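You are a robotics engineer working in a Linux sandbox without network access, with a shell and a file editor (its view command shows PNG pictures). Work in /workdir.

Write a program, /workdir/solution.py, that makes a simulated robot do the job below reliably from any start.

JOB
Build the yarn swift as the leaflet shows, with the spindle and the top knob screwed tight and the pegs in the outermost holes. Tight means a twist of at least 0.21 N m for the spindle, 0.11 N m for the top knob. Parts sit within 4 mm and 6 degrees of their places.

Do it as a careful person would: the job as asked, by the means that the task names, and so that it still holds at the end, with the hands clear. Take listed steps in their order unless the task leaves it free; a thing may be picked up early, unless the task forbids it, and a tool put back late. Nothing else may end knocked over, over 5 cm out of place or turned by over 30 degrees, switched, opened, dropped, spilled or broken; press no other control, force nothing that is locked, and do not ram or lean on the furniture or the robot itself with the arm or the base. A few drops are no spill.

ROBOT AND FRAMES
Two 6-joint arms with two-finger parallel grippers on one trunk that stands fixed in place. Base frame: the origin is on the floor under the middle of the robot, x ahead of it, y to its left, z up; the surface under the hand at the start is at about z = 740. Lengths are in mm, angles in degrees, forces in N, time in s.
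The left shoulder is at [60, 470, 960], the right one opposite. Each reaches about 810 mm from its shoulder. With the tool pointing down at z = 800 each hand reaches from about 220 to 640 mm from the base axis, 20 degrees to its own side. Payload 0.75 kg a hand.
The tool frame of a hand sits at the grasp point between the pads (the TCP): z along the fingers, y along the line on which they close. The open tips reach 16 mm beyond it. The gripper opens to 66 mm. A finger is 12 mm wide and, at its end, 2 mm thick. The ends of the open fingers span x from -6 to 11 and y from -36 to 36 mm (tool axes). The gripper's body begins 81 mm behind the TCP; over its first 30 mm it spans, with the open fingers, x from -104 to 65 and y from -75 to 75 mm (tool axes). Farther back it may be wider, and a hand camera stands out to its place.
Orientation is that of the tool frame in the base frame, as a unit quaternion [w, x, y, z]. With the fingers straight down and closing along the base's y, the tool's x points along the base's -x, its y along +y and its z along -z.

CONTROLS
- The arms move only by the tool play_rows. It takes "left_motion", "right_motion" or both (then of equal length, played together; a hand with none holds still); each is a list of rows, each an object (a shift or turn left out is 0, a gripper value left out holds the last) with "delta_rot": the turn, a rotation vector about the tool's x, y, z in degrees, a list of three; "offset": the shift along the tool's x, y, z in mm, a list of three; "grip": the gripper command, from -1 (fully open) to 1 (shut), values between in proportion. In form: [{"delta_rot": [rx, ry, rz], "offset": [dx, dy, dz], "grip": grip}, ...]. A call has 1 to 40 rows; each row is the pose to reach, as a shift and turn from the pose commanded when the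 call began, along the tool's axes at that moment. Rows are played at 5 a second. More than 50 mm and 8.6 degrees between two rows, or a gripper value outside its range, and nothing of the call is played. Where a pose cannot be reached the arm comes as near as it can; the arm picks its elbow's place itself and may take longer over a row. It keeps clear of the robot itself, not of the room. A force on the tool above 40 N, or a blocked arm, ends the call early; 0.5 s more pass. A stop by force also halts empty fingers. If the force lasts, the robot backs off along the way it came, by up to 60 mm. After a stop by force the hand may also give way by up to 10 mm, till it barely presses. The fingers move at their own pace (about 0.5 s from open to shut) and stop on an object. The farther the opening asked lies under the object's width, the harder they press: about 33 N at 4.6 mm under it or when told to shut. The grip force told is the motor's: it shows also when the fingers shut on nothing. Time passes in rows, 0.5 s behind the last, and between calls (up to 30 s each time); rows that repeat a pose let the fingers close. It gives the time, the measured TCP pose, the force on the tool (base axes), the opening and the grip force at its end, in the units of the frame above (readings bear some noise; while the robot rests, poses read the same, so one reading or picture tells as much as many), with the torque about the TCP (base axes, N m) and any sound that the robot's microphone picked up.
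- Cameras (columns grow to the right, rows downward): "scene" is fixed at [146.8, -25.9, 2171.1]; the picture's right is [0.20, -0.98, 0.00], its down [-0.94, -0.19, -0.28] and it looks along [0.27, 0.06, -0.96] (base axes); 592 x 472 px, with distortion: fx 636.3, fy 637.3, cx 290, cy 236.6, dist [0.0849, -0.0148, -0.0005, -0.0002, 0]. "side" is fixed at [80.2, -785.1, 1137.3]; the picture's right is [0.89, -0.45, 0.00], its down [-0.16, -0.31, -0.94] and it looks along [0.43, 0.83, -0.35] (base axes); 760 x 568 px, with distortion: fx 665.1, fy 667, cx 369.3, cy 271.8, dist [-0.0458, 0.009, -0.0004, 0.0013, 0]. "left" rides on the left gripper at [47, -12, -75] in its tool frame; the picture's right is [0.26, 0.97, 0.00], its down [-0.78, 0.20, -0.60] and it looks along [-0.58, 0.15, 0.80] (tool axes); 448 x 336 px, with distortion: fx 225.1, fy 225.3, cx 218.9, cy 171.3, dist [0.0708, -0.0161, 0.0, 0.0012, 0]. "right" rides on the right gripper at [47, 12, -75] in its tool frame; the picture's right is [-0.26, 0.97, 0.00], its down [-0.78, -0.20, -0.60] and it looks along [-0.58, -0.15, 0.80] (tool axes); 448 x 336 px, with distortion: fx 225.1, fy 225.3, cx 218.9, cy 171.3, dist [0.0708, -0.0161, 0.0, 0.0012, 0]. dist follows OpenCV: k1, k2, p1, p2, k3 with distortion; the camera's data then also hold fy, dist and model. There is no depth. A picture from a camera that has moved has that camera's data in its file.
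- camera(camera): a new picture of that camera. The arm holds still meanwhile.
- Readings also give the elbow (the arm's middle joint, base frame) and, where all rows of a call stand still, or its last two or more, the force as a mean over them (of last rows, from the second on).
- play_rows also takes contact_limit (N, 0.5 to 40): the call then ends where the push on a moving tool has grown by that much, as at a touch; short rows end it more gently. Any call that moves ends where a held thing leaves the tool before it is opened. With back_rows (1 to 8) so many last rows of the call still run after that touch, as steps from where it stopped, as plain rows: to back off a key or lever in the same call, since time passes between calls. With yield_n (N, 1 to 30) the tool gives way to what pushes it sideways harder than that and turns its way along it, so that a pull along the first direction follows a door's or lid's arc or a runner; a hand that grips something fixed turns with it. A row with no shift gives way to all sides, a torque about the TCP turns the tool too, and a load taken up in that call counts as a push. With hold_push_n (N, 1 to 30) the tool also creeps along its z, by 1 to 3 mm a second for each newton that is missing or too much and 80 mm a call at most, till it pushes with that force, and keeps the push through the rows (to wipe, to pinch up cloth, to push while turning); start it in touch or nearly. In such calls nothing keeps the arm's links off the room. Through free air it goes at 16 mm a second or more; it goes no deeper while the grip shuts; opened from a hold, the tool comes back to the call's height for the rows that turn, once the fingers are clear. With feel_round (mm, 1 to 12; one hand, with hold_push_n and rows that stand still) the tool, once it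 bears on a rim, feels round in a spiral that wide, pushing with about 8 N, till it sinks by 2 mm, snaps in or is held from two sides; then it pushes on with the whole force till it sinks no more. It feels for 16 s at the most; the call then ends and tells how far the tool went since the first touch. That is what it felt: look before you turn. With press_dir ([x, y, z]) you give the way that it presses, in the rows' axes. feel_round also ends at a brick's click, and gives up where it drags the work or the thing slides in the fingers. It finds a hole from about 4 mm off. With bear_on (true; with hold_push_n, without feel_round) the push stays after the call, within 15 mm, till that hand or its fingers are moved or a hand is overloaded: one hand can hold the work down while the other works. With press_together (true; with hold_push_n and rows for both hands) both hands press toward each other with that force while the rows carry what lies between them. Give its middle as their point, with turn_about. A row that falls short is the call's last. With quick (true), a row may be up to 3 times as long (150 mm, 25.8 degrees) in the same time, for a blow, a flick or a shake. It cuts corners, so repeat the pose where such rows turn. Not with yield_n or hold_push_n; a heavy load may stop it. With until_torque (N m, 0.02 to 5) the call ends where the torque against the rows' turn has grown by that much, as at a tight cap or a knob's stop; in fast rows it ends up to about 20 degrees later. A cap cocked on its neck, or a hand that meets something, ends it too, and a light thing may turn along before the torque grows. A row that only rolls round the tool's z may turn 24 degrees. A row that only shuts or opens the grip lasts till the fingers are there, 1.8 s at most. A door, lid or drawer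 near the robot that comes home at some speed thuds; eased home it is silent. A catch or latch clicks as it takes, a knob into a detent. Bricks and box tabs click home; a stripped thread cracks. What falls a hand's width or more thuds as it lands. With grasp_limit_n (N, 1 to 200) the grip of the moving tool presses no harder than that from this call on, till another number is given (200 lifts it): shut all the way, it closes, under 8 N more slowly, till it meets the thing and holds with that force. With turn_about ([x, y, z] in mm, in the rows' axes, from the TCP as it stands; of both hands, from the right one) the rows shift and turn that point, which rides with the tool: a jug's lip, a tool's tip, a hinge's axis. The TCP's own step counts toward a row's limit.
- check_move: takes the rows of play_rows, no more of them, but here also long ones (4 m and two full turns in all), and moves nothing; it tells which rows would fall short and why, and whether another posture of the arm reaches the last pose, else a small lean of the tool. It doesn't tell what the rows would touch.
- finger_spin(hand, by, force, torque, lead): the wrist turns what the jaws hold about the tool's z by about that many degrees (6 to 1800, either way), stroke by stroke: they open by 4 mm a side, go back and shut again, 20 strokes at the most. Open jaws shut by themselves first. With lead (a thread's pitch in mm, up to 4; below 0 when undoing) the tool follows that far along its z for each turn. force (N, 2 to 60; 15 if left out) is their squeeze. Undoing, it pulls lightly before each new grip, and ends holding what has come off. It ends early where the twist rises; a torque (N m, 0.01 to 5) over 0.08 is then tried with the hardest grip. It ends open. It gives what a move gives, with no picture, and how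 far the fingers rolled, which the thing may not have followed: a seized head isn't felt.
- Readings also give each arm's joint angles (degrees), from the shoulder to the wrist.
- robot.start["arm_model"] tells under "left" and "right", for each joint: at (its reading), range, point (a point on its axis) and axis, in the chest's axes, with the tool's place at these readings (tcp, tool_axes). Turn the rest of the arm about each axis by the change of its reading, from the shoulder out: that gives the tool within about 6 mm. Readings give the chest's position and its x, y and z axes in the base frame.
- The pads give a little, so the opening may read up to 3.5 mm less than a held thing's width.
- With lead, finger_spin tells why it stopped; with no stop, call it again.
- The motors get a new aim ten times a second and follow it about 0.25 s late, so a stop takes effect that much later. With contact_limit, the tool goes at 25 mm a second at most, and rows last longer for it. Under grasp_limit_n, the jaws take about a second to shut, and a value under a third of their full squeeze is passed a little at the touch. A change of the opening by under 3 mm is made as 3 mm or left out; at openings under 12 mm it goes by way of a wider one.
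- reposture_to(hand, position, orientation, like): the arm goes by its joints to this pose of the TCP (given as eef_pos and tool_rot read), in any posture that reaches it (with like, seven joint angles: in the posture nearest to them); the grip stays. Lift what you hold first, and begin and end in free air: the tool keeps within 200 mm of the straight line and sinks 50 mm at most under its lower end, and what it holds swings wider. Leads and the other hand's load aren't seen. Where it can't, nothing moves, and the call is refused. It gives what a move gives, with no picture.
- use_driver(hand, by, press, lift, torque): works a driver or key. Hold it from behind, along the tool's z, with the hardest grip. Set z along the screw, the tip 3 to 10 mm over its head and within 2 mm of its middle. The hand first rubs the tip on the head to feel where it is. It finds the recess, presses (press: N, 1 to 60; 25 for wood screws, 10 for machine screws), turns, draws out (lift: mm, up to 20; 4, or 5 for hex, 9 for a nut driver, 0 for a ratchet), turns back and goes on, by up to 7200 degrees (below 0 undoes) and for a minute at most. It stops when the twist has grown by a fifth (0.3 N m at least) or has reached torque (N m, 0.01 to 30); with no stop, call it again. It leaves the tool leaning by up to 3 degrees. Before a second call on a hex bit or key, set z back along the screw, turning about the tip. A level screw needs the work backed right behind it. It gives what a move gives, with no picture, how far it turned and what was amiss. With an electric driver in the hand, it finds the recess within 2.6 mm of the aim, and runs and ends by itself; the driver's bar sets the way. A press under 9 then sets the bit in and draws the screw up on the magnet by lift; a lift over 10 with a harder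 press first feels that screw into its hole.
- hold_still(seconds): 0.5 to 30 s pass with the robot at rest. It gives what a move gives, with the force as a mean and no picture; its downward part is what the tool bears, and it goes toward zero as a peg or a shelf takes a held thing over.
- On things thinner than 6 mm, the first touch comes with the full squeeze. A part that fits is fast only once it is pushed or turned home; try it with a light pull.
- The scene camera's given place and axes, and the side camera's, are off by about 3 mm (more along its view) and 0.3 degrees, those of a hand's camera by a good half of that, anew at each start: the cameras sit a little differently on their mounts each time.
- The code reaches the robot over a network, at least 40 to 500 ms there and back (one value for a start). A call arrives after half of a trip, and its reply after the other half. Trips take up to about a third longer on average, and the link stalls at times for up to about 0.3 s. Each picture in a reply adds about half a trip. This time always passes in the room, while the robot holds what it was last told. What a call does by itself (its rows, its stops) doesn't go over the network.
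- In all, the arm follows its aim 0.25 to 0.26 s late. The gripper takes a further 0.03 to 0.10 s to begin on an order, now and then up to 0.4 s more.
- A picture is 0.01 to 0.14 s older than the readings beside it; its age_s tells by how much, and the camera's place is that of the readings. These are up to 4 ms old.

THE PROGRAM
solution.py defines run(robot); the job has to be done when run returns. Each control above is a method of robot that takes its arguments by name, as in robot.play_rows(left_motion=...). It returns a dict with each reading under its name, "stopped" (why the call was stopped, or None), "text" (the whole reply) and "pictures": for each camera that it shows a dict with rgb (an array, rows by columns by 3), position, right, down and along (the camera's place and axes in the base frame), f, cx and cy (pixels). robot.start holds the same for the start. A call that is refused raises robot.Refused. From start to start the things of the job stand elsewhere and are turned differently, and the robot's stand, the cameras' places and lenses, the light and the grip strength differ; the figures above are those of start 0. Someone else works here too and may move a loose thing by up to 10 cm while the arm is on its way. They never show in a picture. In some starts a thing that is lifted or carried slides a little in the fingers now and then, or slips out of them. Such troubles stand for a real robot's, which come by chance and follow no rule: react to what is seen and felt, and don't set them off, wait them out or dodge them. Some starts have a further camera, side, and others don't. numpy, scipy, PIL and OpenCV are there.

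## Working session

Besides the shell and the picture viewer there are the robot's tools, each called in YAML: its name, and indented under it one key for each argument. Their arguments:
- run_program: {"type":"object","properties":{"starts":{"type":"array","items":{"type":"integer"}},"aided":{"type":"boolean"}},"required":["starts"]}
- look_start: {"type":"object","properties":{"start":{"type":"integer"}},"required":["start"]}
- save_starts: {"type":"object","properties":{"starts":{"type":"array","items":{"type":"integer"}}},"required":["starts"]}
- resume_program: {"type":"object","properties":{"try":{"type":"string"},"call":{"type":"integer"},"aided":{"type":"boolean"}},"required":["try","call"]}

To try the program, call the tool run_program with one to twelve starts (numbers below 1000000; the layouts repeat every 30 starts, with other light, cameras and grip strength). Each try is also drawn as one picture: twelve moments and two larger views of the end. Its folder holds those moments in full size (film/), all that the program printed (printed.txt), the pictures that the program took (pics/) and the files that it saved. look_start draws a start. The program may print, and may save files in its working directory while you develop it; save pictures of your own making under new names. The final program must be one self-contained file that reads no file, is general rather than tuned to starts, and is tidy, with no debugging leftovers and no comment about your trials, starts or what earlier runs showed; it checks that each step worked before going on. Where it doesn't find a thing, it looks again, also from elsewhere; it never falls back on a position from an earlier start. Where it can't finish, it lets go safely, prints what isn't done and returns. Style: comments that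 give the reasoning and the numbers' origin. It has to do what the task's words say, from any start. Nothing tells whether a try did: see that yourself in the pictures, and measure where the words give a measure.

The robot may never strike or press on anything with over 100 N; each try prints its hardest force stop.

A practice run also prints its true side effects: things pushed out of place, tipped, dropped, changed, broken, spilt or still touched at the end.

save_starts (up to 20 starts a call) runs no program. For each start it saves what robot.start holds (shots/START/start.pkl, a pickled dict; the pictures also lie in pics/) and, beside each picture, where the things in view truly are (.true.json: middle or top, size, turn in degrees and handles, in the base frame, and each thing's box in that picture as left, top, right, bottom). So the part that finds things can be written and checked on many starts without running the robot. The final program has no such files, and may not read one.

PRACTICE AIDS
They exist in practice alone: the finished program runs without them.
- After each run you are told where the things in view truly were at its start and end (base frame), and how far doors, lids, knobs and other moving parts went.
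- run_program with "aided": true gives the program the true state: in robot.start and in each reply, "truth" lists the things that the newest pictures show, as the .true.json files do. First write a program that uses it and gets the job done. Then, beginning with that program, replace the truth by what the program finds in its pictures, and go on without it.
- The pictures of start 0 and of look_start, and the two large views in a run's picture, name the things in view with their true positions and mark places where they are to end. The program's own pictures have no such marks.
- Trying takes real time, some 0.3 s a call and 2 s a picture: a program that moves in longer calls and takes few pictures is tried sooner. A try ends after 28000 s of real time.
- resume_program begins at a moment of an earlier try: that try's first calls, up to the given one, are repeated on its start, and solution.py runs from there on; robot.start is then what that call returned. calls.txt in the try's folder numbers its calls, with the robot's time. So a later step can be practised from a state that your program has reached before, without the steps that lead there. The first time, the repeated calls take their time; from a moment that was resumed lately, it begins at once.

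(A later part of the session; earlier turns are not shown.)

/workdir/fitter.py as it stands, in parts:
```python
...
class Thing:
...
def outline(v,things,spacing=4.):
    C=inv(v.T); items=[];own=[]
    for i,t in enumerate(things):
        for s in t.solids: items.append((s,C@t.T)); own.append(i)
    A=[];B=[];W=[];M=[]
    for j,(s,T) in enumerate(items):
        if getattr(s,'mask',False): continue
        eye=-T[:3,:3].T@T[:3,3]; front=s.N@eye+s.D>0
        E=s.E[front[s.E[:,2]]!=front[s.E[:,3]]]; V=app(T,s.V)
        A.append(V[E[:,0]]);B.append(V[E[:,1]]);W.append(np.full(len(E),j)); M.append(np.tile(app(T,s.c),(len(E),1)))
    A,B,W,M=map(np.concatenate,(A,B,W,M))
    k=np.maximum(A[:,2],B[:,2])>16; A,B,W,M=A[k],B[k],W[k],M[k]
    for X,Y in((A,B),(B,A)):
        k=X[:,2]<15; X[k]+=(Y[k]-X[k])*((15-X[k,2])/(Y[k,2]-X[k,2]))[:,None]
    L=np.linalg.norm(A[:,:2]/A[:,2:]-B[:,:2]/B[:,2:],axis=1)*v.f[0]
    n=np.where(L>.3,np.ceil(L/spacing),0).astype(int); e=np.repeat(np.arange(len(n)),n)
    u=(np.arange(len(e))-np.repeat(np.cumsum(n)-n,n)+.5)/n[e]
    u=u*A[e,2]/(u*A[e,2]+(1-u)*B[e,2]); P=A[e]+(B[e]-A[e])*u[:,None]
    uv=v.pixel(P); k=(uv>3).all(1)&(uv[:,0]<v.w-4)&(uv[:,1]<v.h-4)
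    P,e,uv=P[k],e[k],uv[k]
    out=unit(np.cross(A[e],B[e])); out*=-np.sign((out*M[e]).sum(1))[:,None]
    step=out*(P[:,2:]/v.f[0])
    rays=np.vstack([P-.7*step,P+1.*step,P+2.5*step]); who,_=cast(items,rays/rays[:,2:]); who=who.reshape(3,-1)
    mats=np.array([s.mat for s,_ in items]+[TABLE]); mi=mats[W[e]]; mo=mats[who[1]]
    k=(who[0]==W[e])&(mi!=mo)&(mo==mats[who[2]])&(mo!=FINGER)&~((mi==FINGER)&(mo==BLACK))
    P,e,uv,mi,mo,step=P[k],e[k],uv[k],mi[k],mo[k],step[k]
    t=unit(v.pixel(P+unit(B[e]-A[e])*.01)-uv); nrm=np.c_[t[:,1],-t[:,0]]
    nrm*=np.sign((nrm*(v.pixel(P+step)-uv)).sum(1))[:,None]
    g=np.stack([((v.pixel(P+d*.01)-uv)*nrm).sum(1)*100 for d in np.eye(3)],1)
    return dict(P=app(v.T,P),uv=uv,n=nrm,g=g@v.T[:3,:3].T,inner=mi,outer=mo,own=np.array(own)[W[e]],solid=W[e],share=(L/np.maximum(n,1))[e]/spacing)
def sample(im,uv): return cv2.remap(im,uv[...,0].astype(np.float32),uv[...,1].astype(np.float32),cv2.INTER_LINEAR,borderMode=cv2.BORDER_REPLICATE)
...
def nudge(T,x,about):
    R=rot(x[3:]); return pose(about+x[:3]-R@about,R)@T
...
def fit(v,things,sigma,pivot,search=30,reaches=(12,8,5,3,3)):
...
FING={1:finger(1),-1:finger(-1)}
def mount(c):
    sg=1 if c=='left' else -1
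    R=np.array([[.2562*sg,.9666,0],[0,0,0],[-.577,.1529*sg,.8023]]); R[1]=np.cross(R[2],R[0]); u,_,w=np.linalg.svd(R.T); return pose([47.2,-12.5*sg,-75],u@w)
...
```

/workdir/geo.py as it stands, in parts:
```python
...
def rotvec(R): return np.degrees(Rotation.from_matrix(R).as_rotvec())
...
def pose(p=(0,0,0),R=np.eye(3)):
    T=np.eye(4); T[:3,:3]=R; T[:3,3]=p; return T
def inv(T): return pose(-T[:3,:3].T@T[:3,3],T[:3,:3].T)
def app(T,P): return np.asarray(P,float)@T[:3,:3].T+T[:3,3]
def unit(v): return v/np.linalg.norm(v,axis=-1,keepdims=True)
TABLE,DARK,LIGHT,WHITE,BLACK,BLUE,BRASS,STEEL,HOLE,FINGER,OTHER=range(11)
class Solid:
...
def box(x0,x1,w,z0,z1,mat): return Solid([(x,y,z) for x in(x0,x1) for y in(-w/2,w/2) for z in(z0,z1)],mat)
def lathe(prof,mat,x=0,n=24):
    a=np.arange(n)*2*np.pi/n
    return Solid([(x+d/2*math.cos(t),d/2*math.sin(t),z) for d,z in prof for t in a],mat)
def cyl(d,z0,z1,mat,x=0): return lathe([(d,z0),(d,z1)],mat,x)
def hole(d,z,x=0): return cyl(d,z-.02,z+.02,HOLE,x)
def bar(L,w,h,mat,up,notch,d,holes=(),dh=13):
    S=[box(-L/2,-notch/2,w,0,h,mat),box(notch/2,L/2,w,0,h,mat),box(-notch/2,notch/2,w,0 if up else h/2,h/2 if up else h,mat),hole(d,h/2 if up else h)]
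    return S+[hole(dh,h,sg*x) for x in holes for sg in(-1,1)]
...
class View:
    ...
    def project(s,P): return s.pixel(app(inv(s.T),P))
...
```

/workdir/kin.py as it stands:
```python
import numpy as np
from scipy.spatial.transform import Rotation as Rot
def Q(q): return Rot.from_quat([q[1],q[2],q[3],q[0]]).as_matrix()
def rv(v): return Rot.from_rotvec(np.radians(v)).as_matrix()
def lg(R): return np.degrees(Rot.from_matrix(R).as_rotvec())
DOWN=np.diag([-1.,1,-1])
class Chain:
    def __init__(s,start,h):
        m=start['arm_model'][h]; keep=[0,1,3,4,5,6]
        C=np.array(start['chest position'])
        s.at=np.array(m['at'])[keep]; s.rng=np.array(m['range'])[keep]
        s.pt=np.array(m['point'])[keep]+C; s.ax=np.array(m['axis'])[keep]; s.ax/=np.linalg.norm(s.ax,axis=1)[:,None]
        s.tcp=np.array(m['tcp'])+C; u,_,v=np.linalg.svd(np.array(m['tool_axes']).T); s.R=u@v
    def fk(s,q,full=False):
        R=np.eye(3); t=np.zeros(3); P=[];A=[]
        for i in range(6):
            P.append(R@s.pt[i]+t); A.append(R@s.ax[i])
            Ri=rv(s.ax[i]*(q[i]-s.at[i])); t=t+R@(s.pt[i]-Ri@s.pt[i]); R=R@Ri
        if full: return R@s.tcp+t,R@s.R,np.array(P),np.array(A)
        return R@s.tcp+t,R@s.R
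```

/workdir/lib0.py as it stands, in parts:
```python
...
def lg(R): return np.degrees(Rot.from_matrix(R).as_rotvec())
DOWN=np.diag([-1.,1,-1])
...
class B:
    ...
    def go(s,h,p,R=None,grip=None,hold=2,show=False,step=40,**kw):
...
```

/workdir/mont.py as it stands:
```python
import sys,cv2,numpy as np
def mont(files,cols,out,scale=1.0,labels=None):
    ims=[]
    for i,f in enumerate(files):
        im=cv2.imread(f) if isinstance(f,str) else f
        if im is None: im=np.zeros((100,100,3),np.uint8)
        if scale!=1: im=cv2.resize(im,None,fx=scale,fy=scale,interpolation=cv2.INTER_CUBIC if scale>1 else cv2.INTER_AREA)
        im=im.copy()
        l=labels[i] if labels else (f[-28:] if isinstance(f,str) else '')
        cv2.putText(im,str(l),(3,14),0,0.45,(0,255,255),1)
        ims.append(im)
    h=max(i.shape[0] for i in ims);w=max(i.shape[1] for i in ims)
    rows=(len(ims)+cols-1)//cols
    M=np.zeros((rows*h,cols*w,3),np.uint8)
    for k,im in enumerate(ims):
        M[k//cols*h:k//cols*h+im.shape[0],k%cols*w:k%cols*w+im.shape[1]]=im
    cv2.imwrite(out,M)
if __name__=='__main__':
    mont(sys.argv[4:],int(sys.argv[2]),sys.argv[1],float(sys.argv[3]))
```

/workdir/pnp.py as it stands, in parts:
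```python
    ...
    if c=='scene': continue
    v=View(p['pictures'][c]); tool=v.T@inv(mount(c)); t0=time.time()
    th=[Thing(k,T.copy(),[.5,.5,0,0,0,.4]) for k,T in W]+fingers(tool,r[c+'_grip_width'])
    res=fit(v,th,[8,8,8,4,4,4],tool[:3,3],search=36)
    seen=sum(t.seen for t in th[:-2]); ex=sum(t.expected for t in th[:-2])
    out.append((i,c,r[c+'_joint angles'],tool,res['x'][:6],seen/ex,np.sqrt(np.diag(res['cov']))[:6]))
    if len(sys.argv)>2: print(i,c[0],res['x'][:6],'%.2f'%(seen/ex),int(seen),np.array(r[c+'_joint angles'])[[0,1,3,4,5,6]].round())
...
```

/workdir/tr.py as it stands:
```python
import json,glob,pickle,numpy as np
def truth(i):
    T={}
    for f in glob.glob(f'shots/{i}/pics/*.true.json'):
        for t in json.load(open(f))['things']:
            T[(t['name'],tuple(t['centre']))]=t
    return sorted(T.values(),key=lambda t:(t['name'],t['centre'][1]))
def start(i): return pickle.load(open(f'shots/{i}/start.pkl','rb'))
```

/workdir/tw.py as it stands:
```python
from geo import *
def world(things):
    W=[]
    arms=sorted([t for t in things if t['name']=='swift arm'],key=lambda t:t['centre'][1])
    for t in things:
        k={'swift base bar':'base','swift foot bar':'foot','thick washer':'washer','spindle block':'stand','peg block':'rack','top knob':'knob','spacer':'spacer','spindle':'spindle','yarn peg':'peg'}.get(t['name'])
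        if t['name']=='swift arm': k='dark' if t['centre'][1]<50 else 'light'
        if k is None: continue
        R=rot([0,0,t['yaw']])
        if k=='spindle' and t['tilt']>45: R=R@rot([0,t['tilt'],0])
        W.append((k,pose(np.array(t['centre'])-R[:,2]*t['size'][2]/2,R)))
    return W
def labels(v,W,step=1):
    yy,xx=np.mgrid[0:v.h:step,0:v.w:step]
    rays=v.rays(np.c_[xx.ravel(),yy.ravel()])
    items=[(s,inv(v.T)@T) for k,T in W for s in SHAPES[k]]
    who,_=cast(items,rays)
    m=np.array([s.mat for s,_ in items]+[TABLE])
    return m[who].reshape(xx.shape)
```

View /workdir/v/a.png

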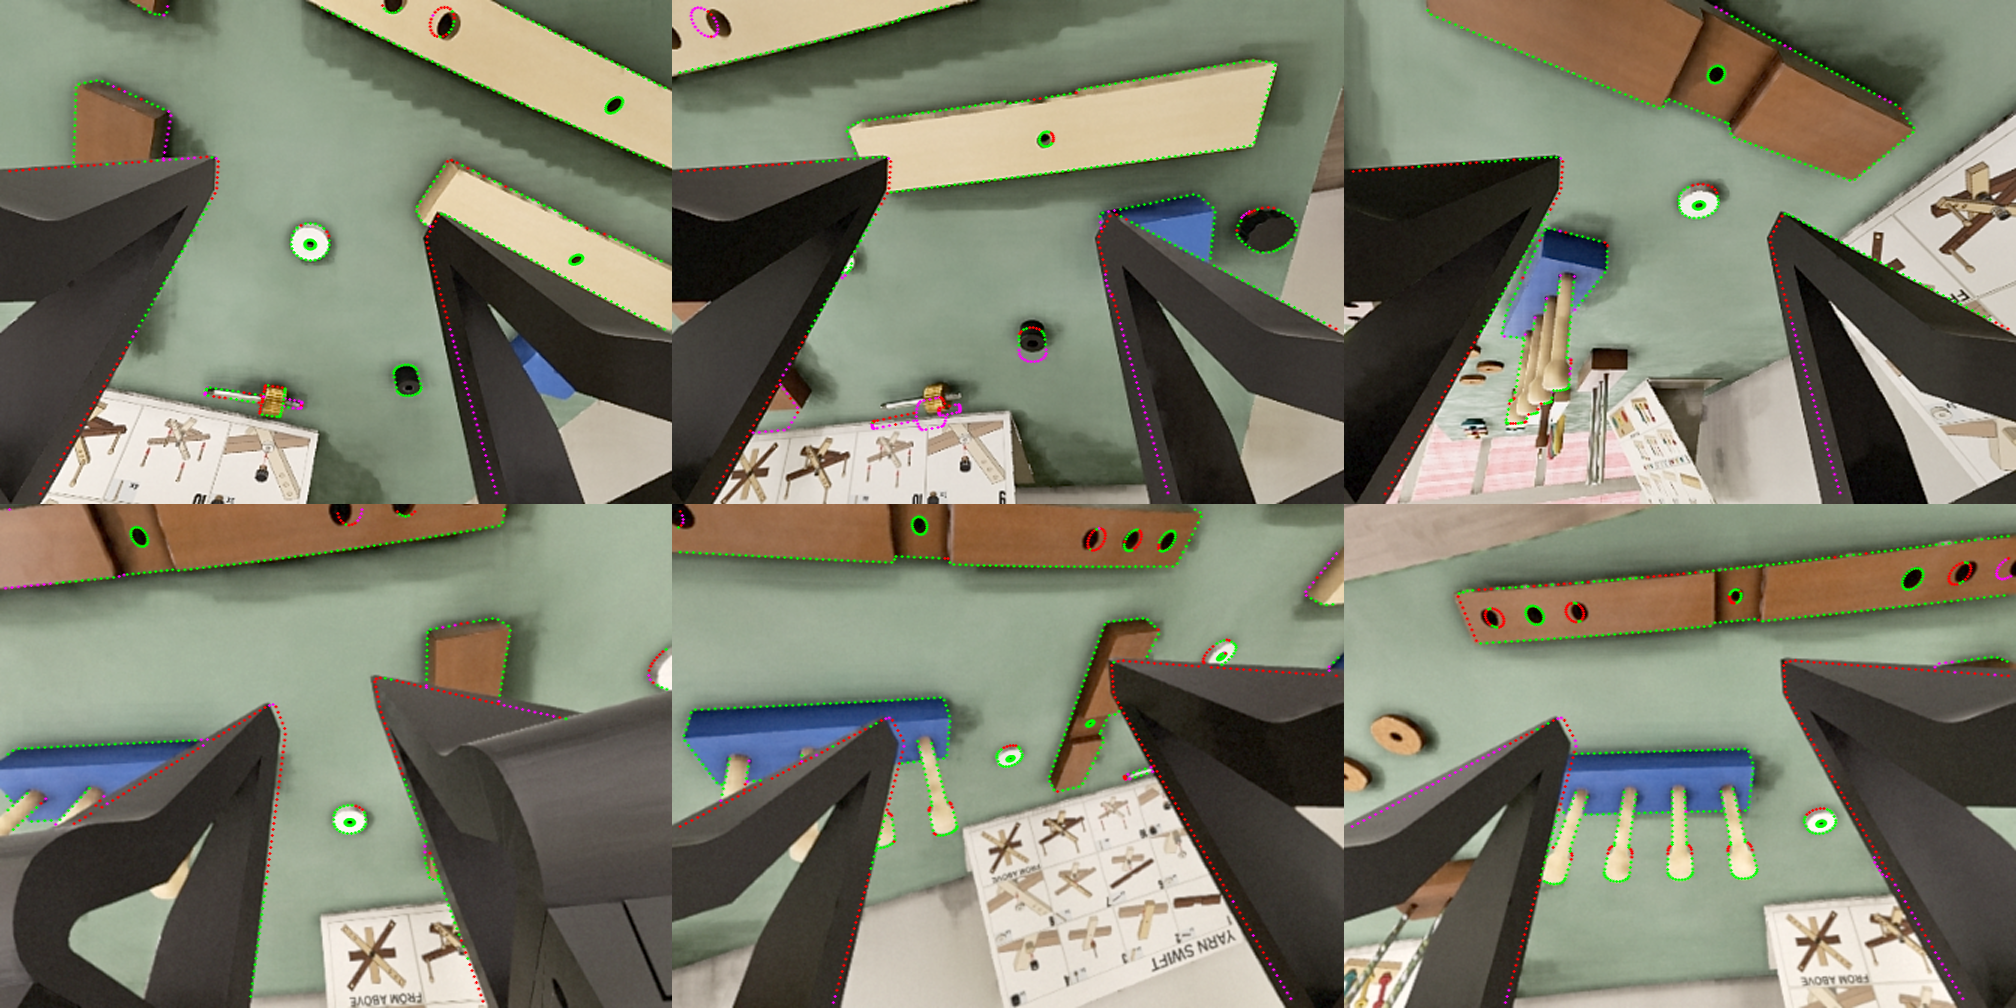

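```bash
cd /workdir; python3 - <<'E'
s=open('fitter.py').read()
s=s.replace("A=[];B=[];W=[];M=[]","A=[];B=[];W=[];M=[];EE=[]").replace("A.append(V[E[:,0]]);","EE.append(E);A.append(V[E[:,0]]);")
s=s.replace("A,B,W,M=map(np.concatenate,(A,B,W,M))","A,B,W,M,EE=map(np.concatenate,(A,B,W,M,EE))").replace("A,B,W,M=A[k],B[k],W[k],M[k]","A,B,W,M,EE=A[k],B[k],W[k],M[k],EE[k]")
s=s.replace("solid=W[e],","solid=W[e],EE=EE[e],")
open('fitter.py','w').write(s)
E
cat > shapes.py <<'E'
from geo import *
import geo
TH=dict(bL=250,bw=44,bh=24,bn=45,bd=9,fd=9,aL=400,aw=34,ah=18,an=35,ad=9,h1=128,h2=156,h3=184,hd=13,wd=32,wh=8,wi=9,sd=26,sh=20,kd=30,kc=16,kz=10,kh=24,
 s0=0,s1=22,s2=44,s3=106,sa=8,sb=30,sc=8,pd=12,ph=19,p1=96,p2=104,p3=114,p4=118,pt=14,std=9,
 xt0=-3.2,xt1=6.5,zt=16,ut=2.3,ui0=0.,xb0=-20,xb1=24,ub=28.5,ui=5)
def make(t):
    g=type('o',(),t)
    hs=(g.h1,g.h2,g.h3)
    def blade(sg): return Solid([(x,sg*u,g.zt) for x in(g.xt0,g.xt1) for u in(g.ui0,g.ut)]+[(x,sg*u,-60) for x in(g.xb0,g.xb1) for u in(g.ui,g.ub)],FINGER)
    return {'base':bar(g.bL,g.bw,g.bh,DARK,True,g.bn,g.bd),'foot':bar(g.bL,g.bw,g.bh,LIGHT,False,g.bn,g.fd),
 'dark':bar(g.aL,g.aw,g.ah,DARK,True,g.an,g.ad,hs,g.hd),'light':bar(g.aL,g.aw,g.ah,LIGHT,False,g.an,g.ad,hs,g.hd),
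 'washer':[cyl(g.wd,0,g.wh,WHITE),hole(g.wi,g.wh)],'spacer':[cyl(g.sd,0,g.sh,BLACK)],'knob':[cyl(g.kc,0,g.kz,BRASS),cyl(g.kd,g.kz,g.kh,BLACK)],
 'spindle':[cyl(g.sa,g.s0,g.s1,STEEL),cyl(g.sb,g.s1,g.s2,BRASS),cyl(g.sc,g.s2,g.s3,STEEL)],
 'peg':[cyl(g.pd,0,g.p1,LIGHT),lathe([(g.pd,g.p1),(g.ph,g.p2),(g.ph,g.p3),(g.pt,g.p4)],LIGHT)],
 'stand':[box(-35,35,70,0,28,BLUE),hole(g.std,28)],'rack':[box(-95,95,56,0,30,BLUE)],'f1':[blade(1)],'f-1':[blade(-1)]}
E
cat > ba.py <<'E'
import pickle,sys,time
from fitter import *
import fitter
from shapes import *
from tw import world
from tr import *
from mont import mont
from kin import Chain
np.set_printoptions(precision=2,suppress=True,linewidth=200)
th=dict(TH); names=list(th)
data=[]; Ws={}
for st,run in ((0,'005'),(12,'005'),(0,'004')):
    Ws.setdefault(st,world(truth(st)))
    for i,(c,r,p,cmd) in enumerate(pickle.load(open(f'runs/{run}_start{st}/log.pkl','rb'))):
        if c=='scene' or (run=='005' and (1<i<21 or 47<i<67) and i not in(3,5,49,51)): continue
        v=View(p['pictures'][c]); data.append(dict(st=st,c=c,v=v,T0=v.T.copy(),w=r[c+'_grip_width'],q=np.array(r[c+'_joint angles'])[[0,1,3,4,5,6]],first=True,run=run))
keys=[(st,j) for st in Ws for j in range(len(Ws[st]))]; mk=[(st,c) for st in Ws for c in('left','right')]
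mo={k:np.zeros(3) for k in mk}; xo={k:np.zeros(3) for k in keys}
N=len(names)+3*len(keys)+3*len(mk)
for it in range(5):
    S=make(th); dS={n:make({**th,n:th[n]+.01}) for n in names}
    dV={(k,j):np.stack([(dS[n][k][j].V-s.V)/.01 for n in names],-1) for k in S for j,s in enumerate(S[k])}
    H=np.zeros((N,N)); b=np.zeros(N)
    for d in data:
        v=d['v']; st=d['st']; tool=v.T@inv(mount(d['c']))@pose(mo[st,d['c']])
        things=[Thing(k,nudge(T,np.r_[xo[st,j][:2],0,0,0,xo[st,j][2]],T[:3,3]),[3,3,0,0,0,2] if it==0 else None,solids=S[k]) for j,(k,T) in enumerate(Ws[st])]
        if it==0:
            for t in things: t.sigma=np.array([.6,.6,0,0,0,.5])
        things+=[Thing(f'f{sg}',tool@pose([0,sg*d['w']/2,0]),held=True,solids=S[f'f{sg}']+FING[sg][1:]) for sg in(1,-1)]
        res=fit(v,things,[8,8,8,4,4,4],tool[:3,3],search=36 if it==0 else 0,reaches=(12,8,5,3) if it==0 else (6,3))
        seen=sum(t.seen for t in things[:-2]); ex=sum(t.expected for t in things[:-2])+1e-9
        d['ok']=seen>60 and seen/ex>.5; d['cov']=res['cov'][:6,:6]; d['frac']=seen/ex
        if not d['ok'] or it==0: continue
        o=res['o']; r=res['r']; w=res['w']*o['share']/(1+(r/(3 if it<3 else 1))**2)**2
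        J=np.zeros((len(r),N)); first=np.cumsum([0]+[len(t.solids) for t in things])
        for sid in np.unique(o['solid']):
            k=np.nonzero(o['solid']==sid)[0]; i=o['own'][k[0]]; t=things[i]; j=sid-first[i]; s=t.solids[j]
            Pl=app(inv(t.T),o['P'][k]); a,bb=o['EE'][k,0],o['EE'][k,1]; e=s.V[bb]-s.V[a]; u=((Pl-s.V[a])*e).sum(1)/(e*e).sum(1)
            dP=dV[t.kind,j][a]*(1-u)[:,None,None]+dV[t.kind,j][bb]*u[:,None,None]; g=o['g'][k]@t.T[:3,:3]
            J[k,:len(names)]=np.einsum('ni,nij->nj',g,dP)
            if t.held:
                c0=len(names)+3*len(keys)+3*mk.index((st,d['c'])); J[k,c0:c0+3]=g; w[k]*=.3*(Pl[:,2]>-35)
            else:
                c0=len(names)+3*keys.index((st,i)); J[k,c0:c0+2]=o['g'][k,:2]; J[k,c0+2]=np.radians(np.cross(o['P'][k]-t.T[:3,3],o['g'][k])[:,2])
        Jc=res['J'][:,:6]; Hc=Jc.T@(Jc*w[:,None])+np.eye(6)*1e-3; Hx=J.T@(Jc*w[:,None]); K=Hx@np.linalg.inv(Hc)
        H+=J.T@(J*w[:,None])-K@Hx.T; b+=J.T@(w*r)-K@(Jc.T@(w*r))
    if it==0: continue
    sg=np.r_[[.02 if n in('bL','aL','zt','p4') else 1 for n in names],np.tile([.3,.3,.3],len(keys)),np.full(3*len(mk),.5)]
    x=np.r_[[th[n]-TH[n] for n in names],np.concatenate([xo[k] for k in keys]),np.concatenate([mo[k] for k in mk])]
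    dx=np.linalg.solve(H+np.diag(sg**-2.),b-x/sg**2); sd=np.sqrt(np.diag(np.linalg.inv(H+np.diag(sg**-2.))))
    for i,n in enumerate(names): th[n]+=dx[i]
    for i,k in enumerate(keys): xo[k]+=dx[len(names)+3*i:][:3]
    for i,k in enumerate(mk): mo[k]+=dx[len(names)+3*len(keys)+3*i:][:3]
    print(it,sum(d['ok'] for d in data),len(data),np.mean([d['frac'] for d in data if d['ok']]))
print(' '.join('%s=%.2f(%.2f)'%(n,th[n],sd[i]) for i,n in enumerate(names))); print(mo)
pickle.dump([dict(st=d['st'],c=d['c'],T0=d['T0'],T=d['v'].T,q=d['q'],cov=d['cov'],ok=d['ok'],run=d['run'],frac=d['frac']) for d in data],open('ba.pkl','wb'))
E
time python3 ba.py
```

```text
1 123 134 0.7739135668044775
2 124 134 0.8242288069509243
3 125 134 0.836378688986354
4 125 134 0.8362555781345369
bL=250.00(0.02) bw=43.84(0.03) bh=23.44(0.07) bn=45.67(0.22) bd=8.79(0.13) fd=8.72(0.10) aL=400.00(0.02) aw=33.83(0.03) ah=17.57(0.12) an=35.72(0.38) ad=8.62(0.09) h1=121.77(0.30) h2=148.26(0.09) h3=181.21(0.11) hd=12.24(0.08) wd=31.52(0.10) wh=7.54(0.14) wi=8.63(0.16) sd=25.42(0.13) sh=19.54(0.19) kd=29.31(0.16) kc=16.27(0.90) kz=12.04(0.26) kh=23.40(0.21) s0=0.70(0.55) s1=19.08(0.29) s2=41.43(0.30) s3=104.95(0.41) sa=6.00(0.52) sb=28.62(0.19) sc=4.42(0.09) pd=12.14(0.04) ph=19.16(0.08) p1=95.85(0.32) p2=103.56(0.25) p3=114.86(0.18) p4=118.00(0.02) pt=14.35(0.26) std=10.06(0.18) xt0=-2.40(0.25) xt1=7.36(0.24) zt=16.00(0.02) ut=2.19(0.20) ui0=-0.14(0.06) xb0=-28.01(0.32) xb1=23.65(0.25) ub=31.84(0.36) ui=6.57(0.12)
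{(0, 'left'): array([-0.82, -0.71,  0.39]), (0, 'right'): array([ 0.77, -0.77, -1.58]), (12, 'left'): array([-0.2 , -0.23,  1.19]), (12, 'right'): array([-1.42, -0.95,  2.96])}
real	0m26.635s
user	0m48.519s
sys	0m1.172s
```

```bash
cd /workdir; cat > t2.py <<'E'
import pickle
from fitter import *
from tw import world
from tr import *
from mont import mont
B=[d for d in pickle.load(open('ba.pkl','rb')) if d['run']=='004']
L=[x for x in pickle.load(open('runs/004_start0/log.pkl','rb')) if x[0]!='scene']
W=world(truth(0))
def rect(i,T,xr,yr,z,sc,swap=False):
    v=View(L[i][2]['pictures'][L[i][0]]); v.T=B[i]['T']
    X,Y=np.meshgrid(np.arange(xr[0],xr[1],1/sc),np.arange(yr[0],yr[1],1/sc))
    P=np.stack([X,Y,X*0+z],-1); uv=v.project(app(T,P)).astype(np.float32)
    im=cv2.remap(((v.rgb[...,::-1]/255.)**.7*255).astype(np.uint8),uv[...,0],uv[...,1],cv2.INTER_CUBIC)
    for x in range(int(np.ceil(xr[0]/10))*10,xr[1],10):
        u=int((x-xr[0])*sc); cv2.line(im,(u,0),(u,8),(0,0,255)); cv2.putText(im,str(x),(u-8,32),0,.33,(0,0,255))
    for y in range(int(np.ceil(yr[0]/5))*5,yr[1],5):
        u=int((y-yr[0])*sc); cv2.line(im,(0,u),(8,u),(0,0,255))
    return im
D=dict(W); print([(i,b['ok'],round(b['frac'],2)) for i,b in enumerate(B)])
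ims=[rect(17,D['dark'],(-40,210),(-25,25),18,5),rect(16,D['dark'],(-140,110),(-25,25),18,5),rect(7,D['light'],(-210,40),(-25,25),18,5)]
T=D['spindle']; T=pose(T[:3,3],np.c_[T[:3,2],np.cross([0,0,1],T[:3,2]),[0,0,1]])
B[3]['T']=B[3]['T']
v=L[3][2]['pictures']['left']['rgb'][50:170,110:310,::-1]
ims.append(cv2.resize(((v/255.)**.7*255).astype(np.uint8),None,fx=6,fy=6,interpolation=cv2.INTER_CUBIC))
w=max(i.shape[1] for i in ims); cv2.imwrite('v/a.png',np.vstack([np.pad(i,((0,0),(0,w-i.shape[1]),(0,0))) for i in ims]))
E
python3 t2.py
```

```text
[(0, np.False_, np.float64(0.7)), (1, np.False_, np.float64(0.0)), (2, np.False_, np.float64(0.0)), (3, np.True_, np.float64(0.71)), (4, np.True_, np.float64(0.64)), (5, np.True_, np.float64(0.81)), (6, np.True_, np.float64(0.94)), (7, np.True_, np.float64(0.91)), (8, np.True_, np.float64(0.81)), (9, np.True_, np.float64(0.79)), (10, np.True_, np.float64(0.95)), (11, np.False_, np.float64(0.0)), (12, np.False_, np.float64(0.0)), (13, np.True_, np.float64(0.92)), (14, np.True_, np.float64(0.96)), (15, np.True_, np.float64(0.62)), (16, np.True_, np.float64(0.75)), (17, np.True_, np.float64(0.79))]
```

View /workdir/v/a.png

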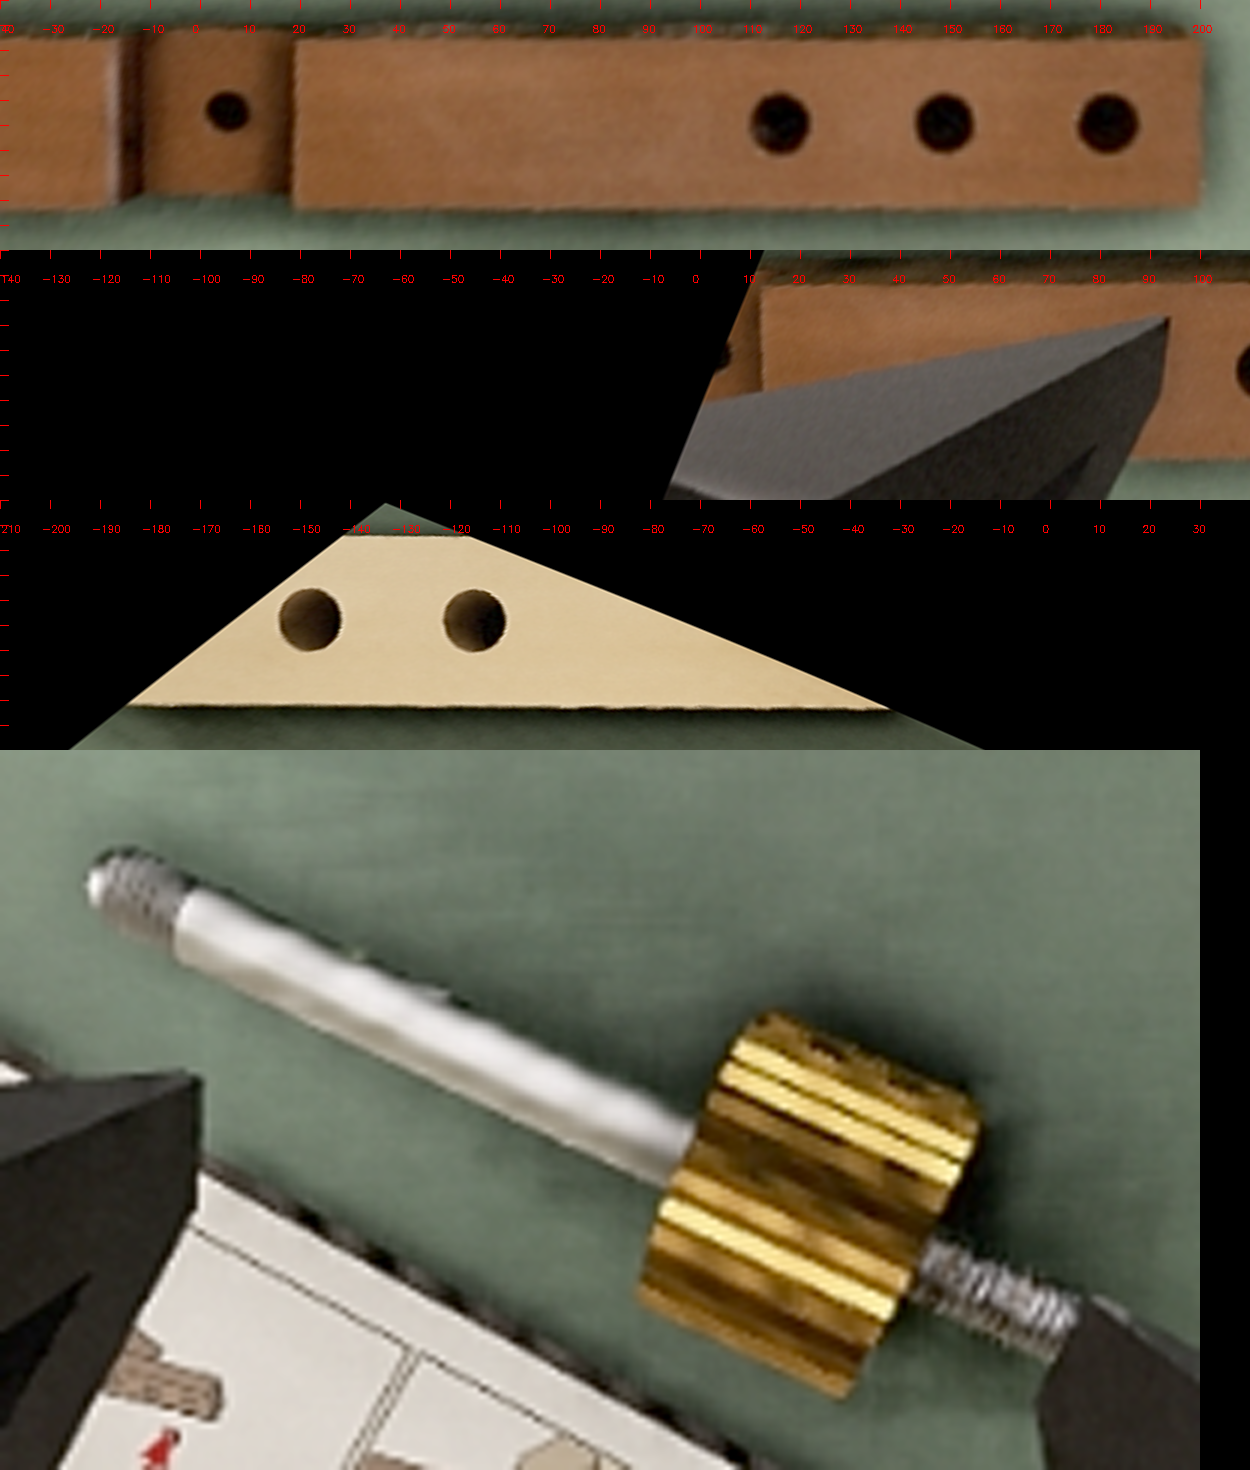

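```bash
cd /workdir; sed -i 's/h1=128,h2=156,h3=184,hd=13/h1=115,h2=148,h3=181,hd=12.5/; s/kz=10/kz=12/; s/s1=22,s2=44/s1=20,s2=42/; s/xt0=-3.2,xt1=6.5,zt=16,ut=2.3,ui0=0.,xb0=-20,xb1=24,ub=28.5,ui=5/xt0=-2.8,xt1=7,zt=16,ut=2.2,ui0=0.,xb0=-28,xb1=23.6,ub=31.5,ui=6.5/' shapes.py; python3 ba.py | tail -3; cat > kfit.py <<'E'
import pickle,sys
from fitter import *
from tr import *
from kin import Chain
np.set_printoptions(precision=2,suppress=True,linewidth=200)
D=[d for d in pickle.load(open('ba.pkl','rb')) if d['ok'] and d['frac']>.7]
def basis(ch,q,mode):
    p,R,P,A=ch.fk(q,True)
    tw=lambda a,o: np.r_[np.radians(np.cross(a,p-o)),a]
    cols=[tw(A[i],P[i]) for i in range(6)]; sig=[4]*6; nm=['q%d'%i for i in range(6)]
    masses=[((P[1]+P[2])/2,.8),((P[2]+P[4])/2,.8),(p-110*R[:,2],1.0)]
    if 'g' in mode:
      for i,ms in((1,masses),(2,masses[1:]),(3,masses[2:]),(4,masses[2:])):
        tau=sum(np.cross(c-P[i],[0,0,-m*9.81])@A[i] for c,m in ms)/1000
        cols.append(tw(A[i],P[i])*tau); sig.append(1 if i<3 else 2); nm.append('g%d'%i)
    if 's' in mode:
      for i in range(6): cols.append(tw(A[i],P[i])*np.radians(q[i]-[30,20,90,0,70,0][i])); sig.append(1); nm.append('s%d'%i)
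    if 'm' in mode:
      for i in range(3): cols.append(np.r_[R[:,i],0,0,0]); sig.append(2); nm.append('m%d'%i)
      for i in range(2): cols.append(np.r_[0,0,0,R[:,i]]); sig.append(.3); nm.append('mr%d'%i)
    if 'b' in mode:
      for i in range(3): cols.append(np.r_[np.eye(3)[i],0,0,0]); sig.append(5); nm.append('b%d'%i)
      for i in range(2): cols.append(tw(np.eye(3)[i],P[1])); sig.append(1); nm.append('br%d'%i)
    if 'l' in mode:
      for i in (1,2): cols.append(np.r_[unit(P[2]-P[1] if i==1 else P[4]-P[2]),0,0,0]); sig.append(3); nm.append('l%d'%i)
    if 'h' in mode:
      for i in range(6):
        for f in(np.sin,np.cos): cols.append(tw(A[i],P[i])*f(np.radians(q[i]))); sig.append(.7); nm.append('h%d'%i)
    return np.array(cols).T,np.array(sig,float),nm
for mode in sys.argv[1:]:
  for st in(0,12):
    for c in('left','right'):
        ch=Chain(start(st),c); ds=[d for d in D if d['st']==st and d['c']==c]
        Bs=[];Y=[];Wt=[]
        for d in ds:
            t0=d['T0']@inv(mount(c)); t1=d['T']@inv(mount(c))
            Y.append(np.r_[t1[:3,3]-t0[:3,3],rotvec(t1[:3,:3]@t0[:3,:3].T)]); B,sig,nm=basis(ch,d['q'],mode); Bs.append(B)
            Wt.append(np.linalg.inv(d['cov']+np.diag([.4]*3+[.15]*3)**2))
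        w=np.ones(len(Y))
        for it in range(4):
            H=sum(B.T@W@B*k for B,W,k in zip(Bs,Wt,w))+np.diag(sig**-2); x=np.linalg.solve(H,sum(B.T@W@y*k for B,W,y,k in zip(Bs,Wt,Y,w)))
            r=np.array([y-B@x for B,y in zip(Bs,Y)]); chi=np.array([a@W@a for a,W in zip(r,Wt)]); w=1/(1+chi/20)
        print(mode,st,c,len(Y),'mad',1.48*np.median(np.abs(r),0),'chi',np.median(chi).round(1),'|',' '.join('%s=%.2f'%a for a in zip(nm,x)) if mode==sys.argv[-1] else '')
E
python3 kfit.py q gm gmb gmbl gmbs gmbh gmb
```

```text
4 125 134 0.8481844946940085
bL=250.00(0.02) bw=43.83(0.03) bh=23.48(0.07) bn=45.67(0.22) bd=8.79(0.13) fd=8.73(0.10) aL=400.00(0.02) aw=33.83(0.03) ah=17.69(0.11) an=35.47(0.37) ad=8.62(0.09) h1=115.03(0.06) h2=148.05(0.08) h3=181.10(0.10) hd=12.34(0.05) wd=31.50(0.10) wh=7.62(0.13) wi=8.61(0.16) sd=25.41(0.13) sh=19.54(0.19) kd=29.38(0.16) kc=16.29(0.89) kz=12.36(0.24) kh=23.40(0.21) s0=0.56(0.55) s1=18.68(0.28) s2=41.06(0.29) s3=104.89(0.42) sa=6.06(0.52) sb=28.55(0.19) sc=4.38(0.09) pd=12.13(0.04) ph=19.15(0.08) p1=95.97(0.32) p2=103.54(0.24) p3=114.88(0.18) p4=118.00(0.02) pt=14.29(0.26) std=10.06(0.18) xt0=-2.75(0.25) xt1=7.04(0.24) zt=16.00(0.02) ut=2.14(0.19) ui0=-0.17(0.06) xb0=-29.17(0.31) xb1=22.88(0.25) ub=33.46(0.35) ui=6.97(0.11)
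{(0, 'left'): array([-0.46, -0.67,  0.26]), (0, 'right'): array([ 1.14, -0.82, -1.72]), (12, 'left'): array([ 0.16, -0.18,  1.08]), (12, 'right'): array([-1.3 , -1.24,  3.55])}
q 0 left 27 mad [0.94 1.27 0.33 0.19 0.22 0.08] chi 9.3 | 
q 0 right 33 mad [0.95 0.86 0.6  0.25 0.41 0.06] chi 6.4 | 
q 12 left 26 mad [0.75 0.89 1.45 0.14 0.27 0.05] chi 11.9 | 
q 12 right 25 mad [0.87 2.56 1.22 0.22 0.12 0.06] chi 21.0 | 
gm 0 left 27 mad [0.28 1.03 0.21 0.13 0.19 0.07] chi 3.7 | 
gm 0 right 33 mad [0.71 0.49 0.6  0.1  0.14 0.07] chi 2.1 | 
gm 12 left 26 mad [0.35 0.44 0.31 0.12 0.14 0.05] chi 1.5 | 
gm 12 right 25 mad [0.68 0.57 0.34 0.1  0.15 0.04] chi 3.4 | 
gmb 0 left 27 mad [0.2  0.21 0.28 0.06 0.11 0.04] chi 0.7 | q0=-1.16 q1=-0.31 q2=-0.06 q3=3.49 q4=1.17 q5=2.94 g1=0.01 g2=-0.03 g3=-0.00 g4=0.16 m0=1.81 m1=0.65 m2=0.41 mr0=-0.18 mr1=-0.10 b0=2.60 b1=1.82 b2=-1.13 br0=-0.00 br1=0.09
gmb 0 right 33 mad [0.58 0.46 0.42 0.11 0.17 0.05] chi 1.2 | q0=-0.00 q1=0.69 q2=-0.32 q3=-0.03 q4=0.26 q5=-1.11 g1=-0.03 g2=0.09 g3=-0.45 g4=-0.50 m0=0.16 m1=1.24 m2=-0.22 mr0=-0.09 mr1=0.21 b0=2.08 b1=-0.31 b2=1.09 br0=0.10 br1=-0.13
gmb 12 left 26 mad [0.23 0.25 0.39 0.04 0.17 0.05] chi 1.3 | q0=-1.04 q1=-0.07 q2=-0.02 q3=2.89 q4=-0.42 q5=-3.41 g1=0.00 g2=-0.01 g3=0.09 g4=0.28 m0=1.37 m1=0.30 m2=0.01 mr0=-0.17 mr1=-0.13 b0=-2.48 b1=2.10 b2=2.04 br0=-0.04 br1=0.04
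gmb 12 right 25 mad [0.19 0.29 0.23 0.06 0.04 0.04] chi 0.4 | q0=-0.47 q1=0.02 q2=0.15 q3=1.35 q4=0.18 q5=-1.69 g1=-0.01 g2=0.07 g3=-0.03 g4=-0.01 m0=2.63 m1=1.55 m2=-3.33 mr0=0.10 mr1=-0.03 b0=2.44 b1=-1.98 b2=1.93 br0=0.16 br1=-0.12
gmbl 0 left 27 mad [0.23 0.21 0.27 0.06 0.11 0.04] chi 0.7 | 
gmbl 0 right 33 mad [0.36 0.38 0.36 0.09 0.15 0.05] chi 0.9 | 
gmbl 12 left 26 mad [0.22 0.24 0.38 0.04 0.17 0.05] chi 1.3 | 
gmbl 12 right 25 mad [0.16 0.29 0.24 0.06 0.04 0.05] chi 0.4 | 
gmbs 0 left 27 mad [0.23 0.25 0.19 0.06 0.1  0.05] chi 0.6 | 
gmbs 0 right 33 mad [0.46 0.41 0.42 0.09 0.15 0.05] chi 1.0 | 
gmbs 12 left 26 mad [0.28 0.22 0.38 0.05 0.15 0.05] chi 0.9 | 
gmbs 12 right 25 mad [0.22 0.3  0.2  0.05 0.05 0.06] chi 0.4 | 
gmbh 0 left 27 mad [0.19 0.24 0.21 0.05 0.1  0.04] chi 0.7 | 
gmbh 0 right 33 mad [0.53 0.44 0.36 0.08 0.12 0.06] chi 1.0 | 
gmbh 12 left 26 mad [0.28 0.21 0.38 0.05 0.15 0.05] chi 0.9 | 
gmbh 12 right 25 mad [0.19 0.28 0.21 0.05 0.05 0.06] chi 0.4 | 
gmb 0 left 27 mad [0.2  0.21 0.28 0.06 0.11 0.04] chi 0.7 | q0=-1.16 q1=-0.31 q2=-0.06 q3=3.49 q4=1.17 q5=2.94 g1=0.01 g2=-0.03 g3=-0.00 g4=0.16 m0=1.81 m1=0.65 m2=0.41 mr0=-0.18 mr1=-0.10 b0=2.60 b1=1.82 b2=-1.13 br0=-0.00 br1=0.09
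gmb 0 right 33 mad [0.58 0.46 0.42 0.11 0.17 0.05] chi 1.2 | q0=-0.00 q1=0.69 q2=-0.32 q3=-0.03 q4=0.26 q5=-1.11 g1=-0.03 g2=0.09 g3=-0.45 g4=-0.50 m0=0.16 m1=1.24 m2=-0.22 mr0=-0.09 mr1=0.21 b0=2.08 b1=-0.31 b2=1.09 br0=0.10 br1=-0.13
gmb 12 left 26 mad [0.23 0.25 0.39 0.04 0.17 0.05] chi 1.3 | q0=-1.04 q1=-0.07 q2=-0.02 q3=2.89 q4=-0.42 q5=-3.41 g1=0.00 g2=-0.01 g3=0.09 g4=0.28 m0=1.37 m1=0.30 m2=0.01 mr0=-0.17 mr1=-0.13 b0=-2.48 b1=2.10 b2=2.04 br0=-0.04 br1=0.04
gmb 12 right 25 mad [0.19 0.29 0.23 0.06 0.04 0.04] chi 0.4 | q0=-0.47 q1=0.02 q2=0.15 q3=1.35 q4=0.18 q5=-1.69 g1=-0.01 g2=0.07 g3=-0.03 g4=-0.01 m0=2.63 m1=1.55 m2=-3.33 mr0=0.10 mr1=-0.03 b0=2.44 b1=-1.98 b2=1.93 br0=0.16 br1=-0.12
```

```bash
cd /workdir; cat lib0.py kin.py > solution.py; cat >> solution.py <<'E'
def run(robot):
    b=B(robot); go=b.go; out=[]
    h='left'; ch=Chain(robot.start,h)
    def ik(p,R,q):
        q=np.array(q,float)
        for _ in range(12):
            p1,R1,P,A=ch.fk(q,True); J=np.r_[np.radians(np.cross(A,p1-P)).T,A.T]
            q+=np.linalg.solve(J,np.r_[p-p1,lg(R@R1.T)])
        return q
    def joints(r): return np.array(r[h+'_joint angles'])[[0,1,3,4,5,6]]
    def step(tag,q,n=1,hold=0):
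        p0,R0=b.cmd[h]; p,R=ch.fk(q); d=R0.T@(p-p0); w=lg(R0.T@R)
        r=robot.play_rows(left_motion=[dict(offset=list(d*min(k,n)/n),delta_rot=list(w*min(k,n)/n)) for k in range(1,n+1+hold)]); b.cmd[h]=(p,R)
        out.append((tag,q.copy(),r)); return r
    go('right',[250,-450,1050],DOWN)
    for P0 in ([400,80,850],[330,400,850]):
        r=go(h,P0,DOWN); q0=ik(np.array(P0,float),DOWN,joints(r)); q=q0.copy()
        for s in [1]*8+[-1]*16+[1]*12:
            q=q+s*np.array([.1,.15,.2,.3,.3,.3]); step('stair',q)
        for k in range(3): out.append(('still',q.copy(),robot.hold_still(seconds=1)))
        rng=np.random.default_rng(0)
        for k in range(24):
            q=q0+rng.normal(size=6)*np.array([.4,.6,.8,1,1,1]); step('rand',q,1+k%2*2,0)
            if k%4<2: out.append(('still',q.copy(),robot.hold_still(seconds=.5)))
    pickle.dump(out,open('dyn.pkl','wb'))
    print('-----')
    P=np.array([400,50,790.]); go(h,P,DOWN,grip=1)
    for z in (770,762,756,750,744,738,730,750,790): go(h,[400,50,z],DOWN)
    r=go(h,[400,50,730],DOWN,contact_limit=5,show=True)
    def rel(d,**k):
        r=robot.play_rows(left_motion=[dict(offset=list(np.array(d)*min(i,3)/3)) for i in range(1,6)],**k); print('rel',d,r[h+'_eef_pos'],r[h+'_contact_force'],r['stopped'])
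    rel([0,0,0]); rel([0,0,-40]); rel([0,0,20]); rel([0,0,10]); rel([0,0,0],hold_push_n=8); rel([0,0,0]); rel([0,0,-40])
    r=robot.reposture_to(hand=h,position=[400,50,850],orientation=[0,0,1,0]); print(r[h+'_eef_pos'],r['clock'])
E
```

```text
(no output)
```

run_program:
  starts: [0]

```text
start 0: the program ran to its end; ended at 203 s after 172 calls; force stops 0; side effects: none; picture: runs/006_start0/film.png
truly, at the start (base frame, mm): swift base bar middle [537.0, -28.0, 752.0], turned -5.0 degrees; swift foot bar middle [411.0, 321.0, 752.0], turned -95.0 degrees; spacer middle [605.0, 277.0, 750.0], turned -145.0 degrees; thick washer middle [575.0, -128.0, 744.0], turned -133.0 degrees; swift arm middle [320.0, -199.0, 749.0], turned -97.0 degrees; swift arm middle [315.0, 267.0, 749.0], turned -92.0 degrees; thick washer middle [477.0, 124.0, 744.0], turned 101.0 degrees; yarn peg middle [486.0, -227.0, 807.0], turned -100.0 degrees; yarn peg middle [478.0, -274.0, 807.0], turned -100.0 degrees; yarn peg middle [470.0, -321.0, 807.0], turned -100.0 degrees; yarn peg middle [462.0, -369.0, 807.0], turned -100.0 degrees; spindle middle [685.0, 126.0, 755.0], turned -85.0 degrees; top knob middle [514.0, 465.0, 752.0], turned -21.0 degrees; spindle block middle [518.0, 390.0, 754.0], turned -90.0 degrees; peg block middle [474.0, -298.0, 755.0], turned -100.0 degrees
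truly, at the end (base frame, mm): swift base bar middle [537.0, -28.0, 752.0], turned -5.0 degrees; swift foot bar middle [411.0, 321.0, 752.0], turned -95.0 degrees; spacer middle [605.0, 277.0, 750.0], turned -145.0 degrees; thick washer middle [575.0, -128.0, 744.0], turned -133.0 degrees; swift arm middle [320.0, -199.0, 749.0], turned -97.0 degrees; swift arm middle [315.0, 267.0, 749.0], turned -92.0 degrees; thick washer middle [477.0, 124.0, 744.0], turned 101.0 degrees; yarn peg middle [486.0, -227.0, 807.0], turned -100.0 degrees; yarn peg middle [478.0, -274.0, 807.0], turned -100.0 degrees; yarn peg middle [470.0, -321.0, 807.0], turned -100.0 degrees; yarn peg middle [462.0, -369.0, 807.0], turned -100.0 degrees; spindle middle [685.0, 126.0, 755.0], turned -85.0 degrees; top knob middle [514.0, 465.0, 752.0], turned -21.0 degrees; cork brake ring middle [378.0, -520.0, 744.0], turned -90.0 degrees; spindle block middle [518.0, 390.0, 754.0], turned -90.0 degrees; peg block middle [474.0, -298.0, 755.0], turned -100.0 degrees
2.1] [ 0.2  0.3 -0.1] F [-7.1, 8.5, 2.3] w 0.0 None 175.6 1.2
go l [400.  50. 762.] err [-2.5  0.2  2.5] [ 0.2  0.2 -0.1] F [-6.4, 8.7, 2.2] w 0.0 None 176.9 0.82
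go l [400.  50. 756.] err [-2.3 -0.2  2.9] [ 0.2  0.3 -0.1] F [-7.9, 9.2, 3.3] w 0.0 None 178.3 0.85
go l [400.  50. 750.] err [-1.9 -0.4  4.8] [ 0.2  0.3 -0.1] F [-8.7, 10.7, 4.9] w 0.0 None 179.6 0.92
go l [400.  50. 744.] err [-1.7 -0.5 10.7] [ 0.2  0.3 -0.1] F [-12.9, 16.2, 15.0] w 0.0 None 180.9 0.9
go l [400.  50. 738.] err [-1.6 -0.6 16.7] [ 0.2  0.3 -0.1] F [-11.2, 13.7, 20.4] w 0.0 None 182.2 1.04
go l [400.  50. 730.] err [-1.4 -0.7 24.6] [ 0.2  0.3 -0.1] F [-16.9, 20.7, 29.2] w 0.0 None 183.5 1.0
go l [400.  50. 750.] err [-1.6 -0.8  4.8] [ 0.2  0.3 -0.1] F [-0.6, -0.6, 6.4] w 0.0 None 184.9 1.47
go l [400.  50. 790.] err [ -4.5   2.6 -10.8] [ 1.3  1.  -0.1] F [0.2, -2.1, -4.0] w 0.0 None 186.4 1.11
go l [400.  50. 730.] err [ 0.8 -3.2 24.9] [-0.5 -0.3  0. ] F [0.8, -0.1, 1.5] w 0.0 stopped in row 2 (left hand): the force on the tool changed by as much as was asked; the commanded pose now lies on the row's line, as far along as the tool got 189.3 1.96
clock: 189.3
left_eef_pos: [400.8, 46.8, 754.9]
left_tool_rot: [0.003, 0.0, 1.0, -0.004]
left_contact_force: [0.8, -0.1, 1.5]
left_torque: [-0.03, -0.07, 0.04]
left_grip_width: 0.0
left_gripper_force: 25.9
left_joint angles: [51.1, 52.9, 0.0, 64.6, 0.1, 61.8, 51.0]
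left_elbow: [232.9, 255.9, 1092.9]
right_eef_pos: [249.3, -446.9, 1047.8]
right_tool_rot: [-0.003, -0.001, 1.0, 0.01]
right_contact_force: [-0.1, -0.6, 0.5]
right_torque: [-0.01, 0.03, 0.0]
right_grip_width: 66.0
right_gripper_force: 0.1
right_joint angles: [5.8, -32.1, 0.0, 121.8, 1.1, 90.5, 5.6]
right_elbow: [-48.1, -481.0, 1246.1]
left joints allow a turn about the tool's z of: [220.0, -120.0]
chest position: [-0.1, 0.1, 959.9]
chest axes: [[1.0, 0.0, 0.0], [0.0, 1.0, 0.0], [0.0, 0.0, 1.0]]
stopped in row 2 (left hand): the force on the tool changed by as much as was asked; the commanded pose now lies on the row's line, as far along as the tool got
rel [0, 0, 0] [400.8, 46.8, 754.9] [1.7, -0.8, 0.1] None
rel [0, 0, -40] [398.0, 49.8, 784.3] [2.8, -4.1, -3.2] None
rel [0, 0, 20] [400.8, 46.4, 778.5] [-4.2, 5.0, 2.5] None
rel [0, 0, 10] [401.9, 45.4, 770.8] [-1.9, 1.8, 2.4] None
rel [0, 0, 0] [401.4, 45.8, 754.8] [-7.2, 8.9, 6.5] None
rel [0, 0, 0] [401.4, 45.8, 754.8] [-5.5, 6.3, 6.0] None
rel [0, 0, -40] [398.2, 49.7, 776.9] [3.5, -4.1, -4.2] None
[393.5, 56.5, 824.7] 202.5
```

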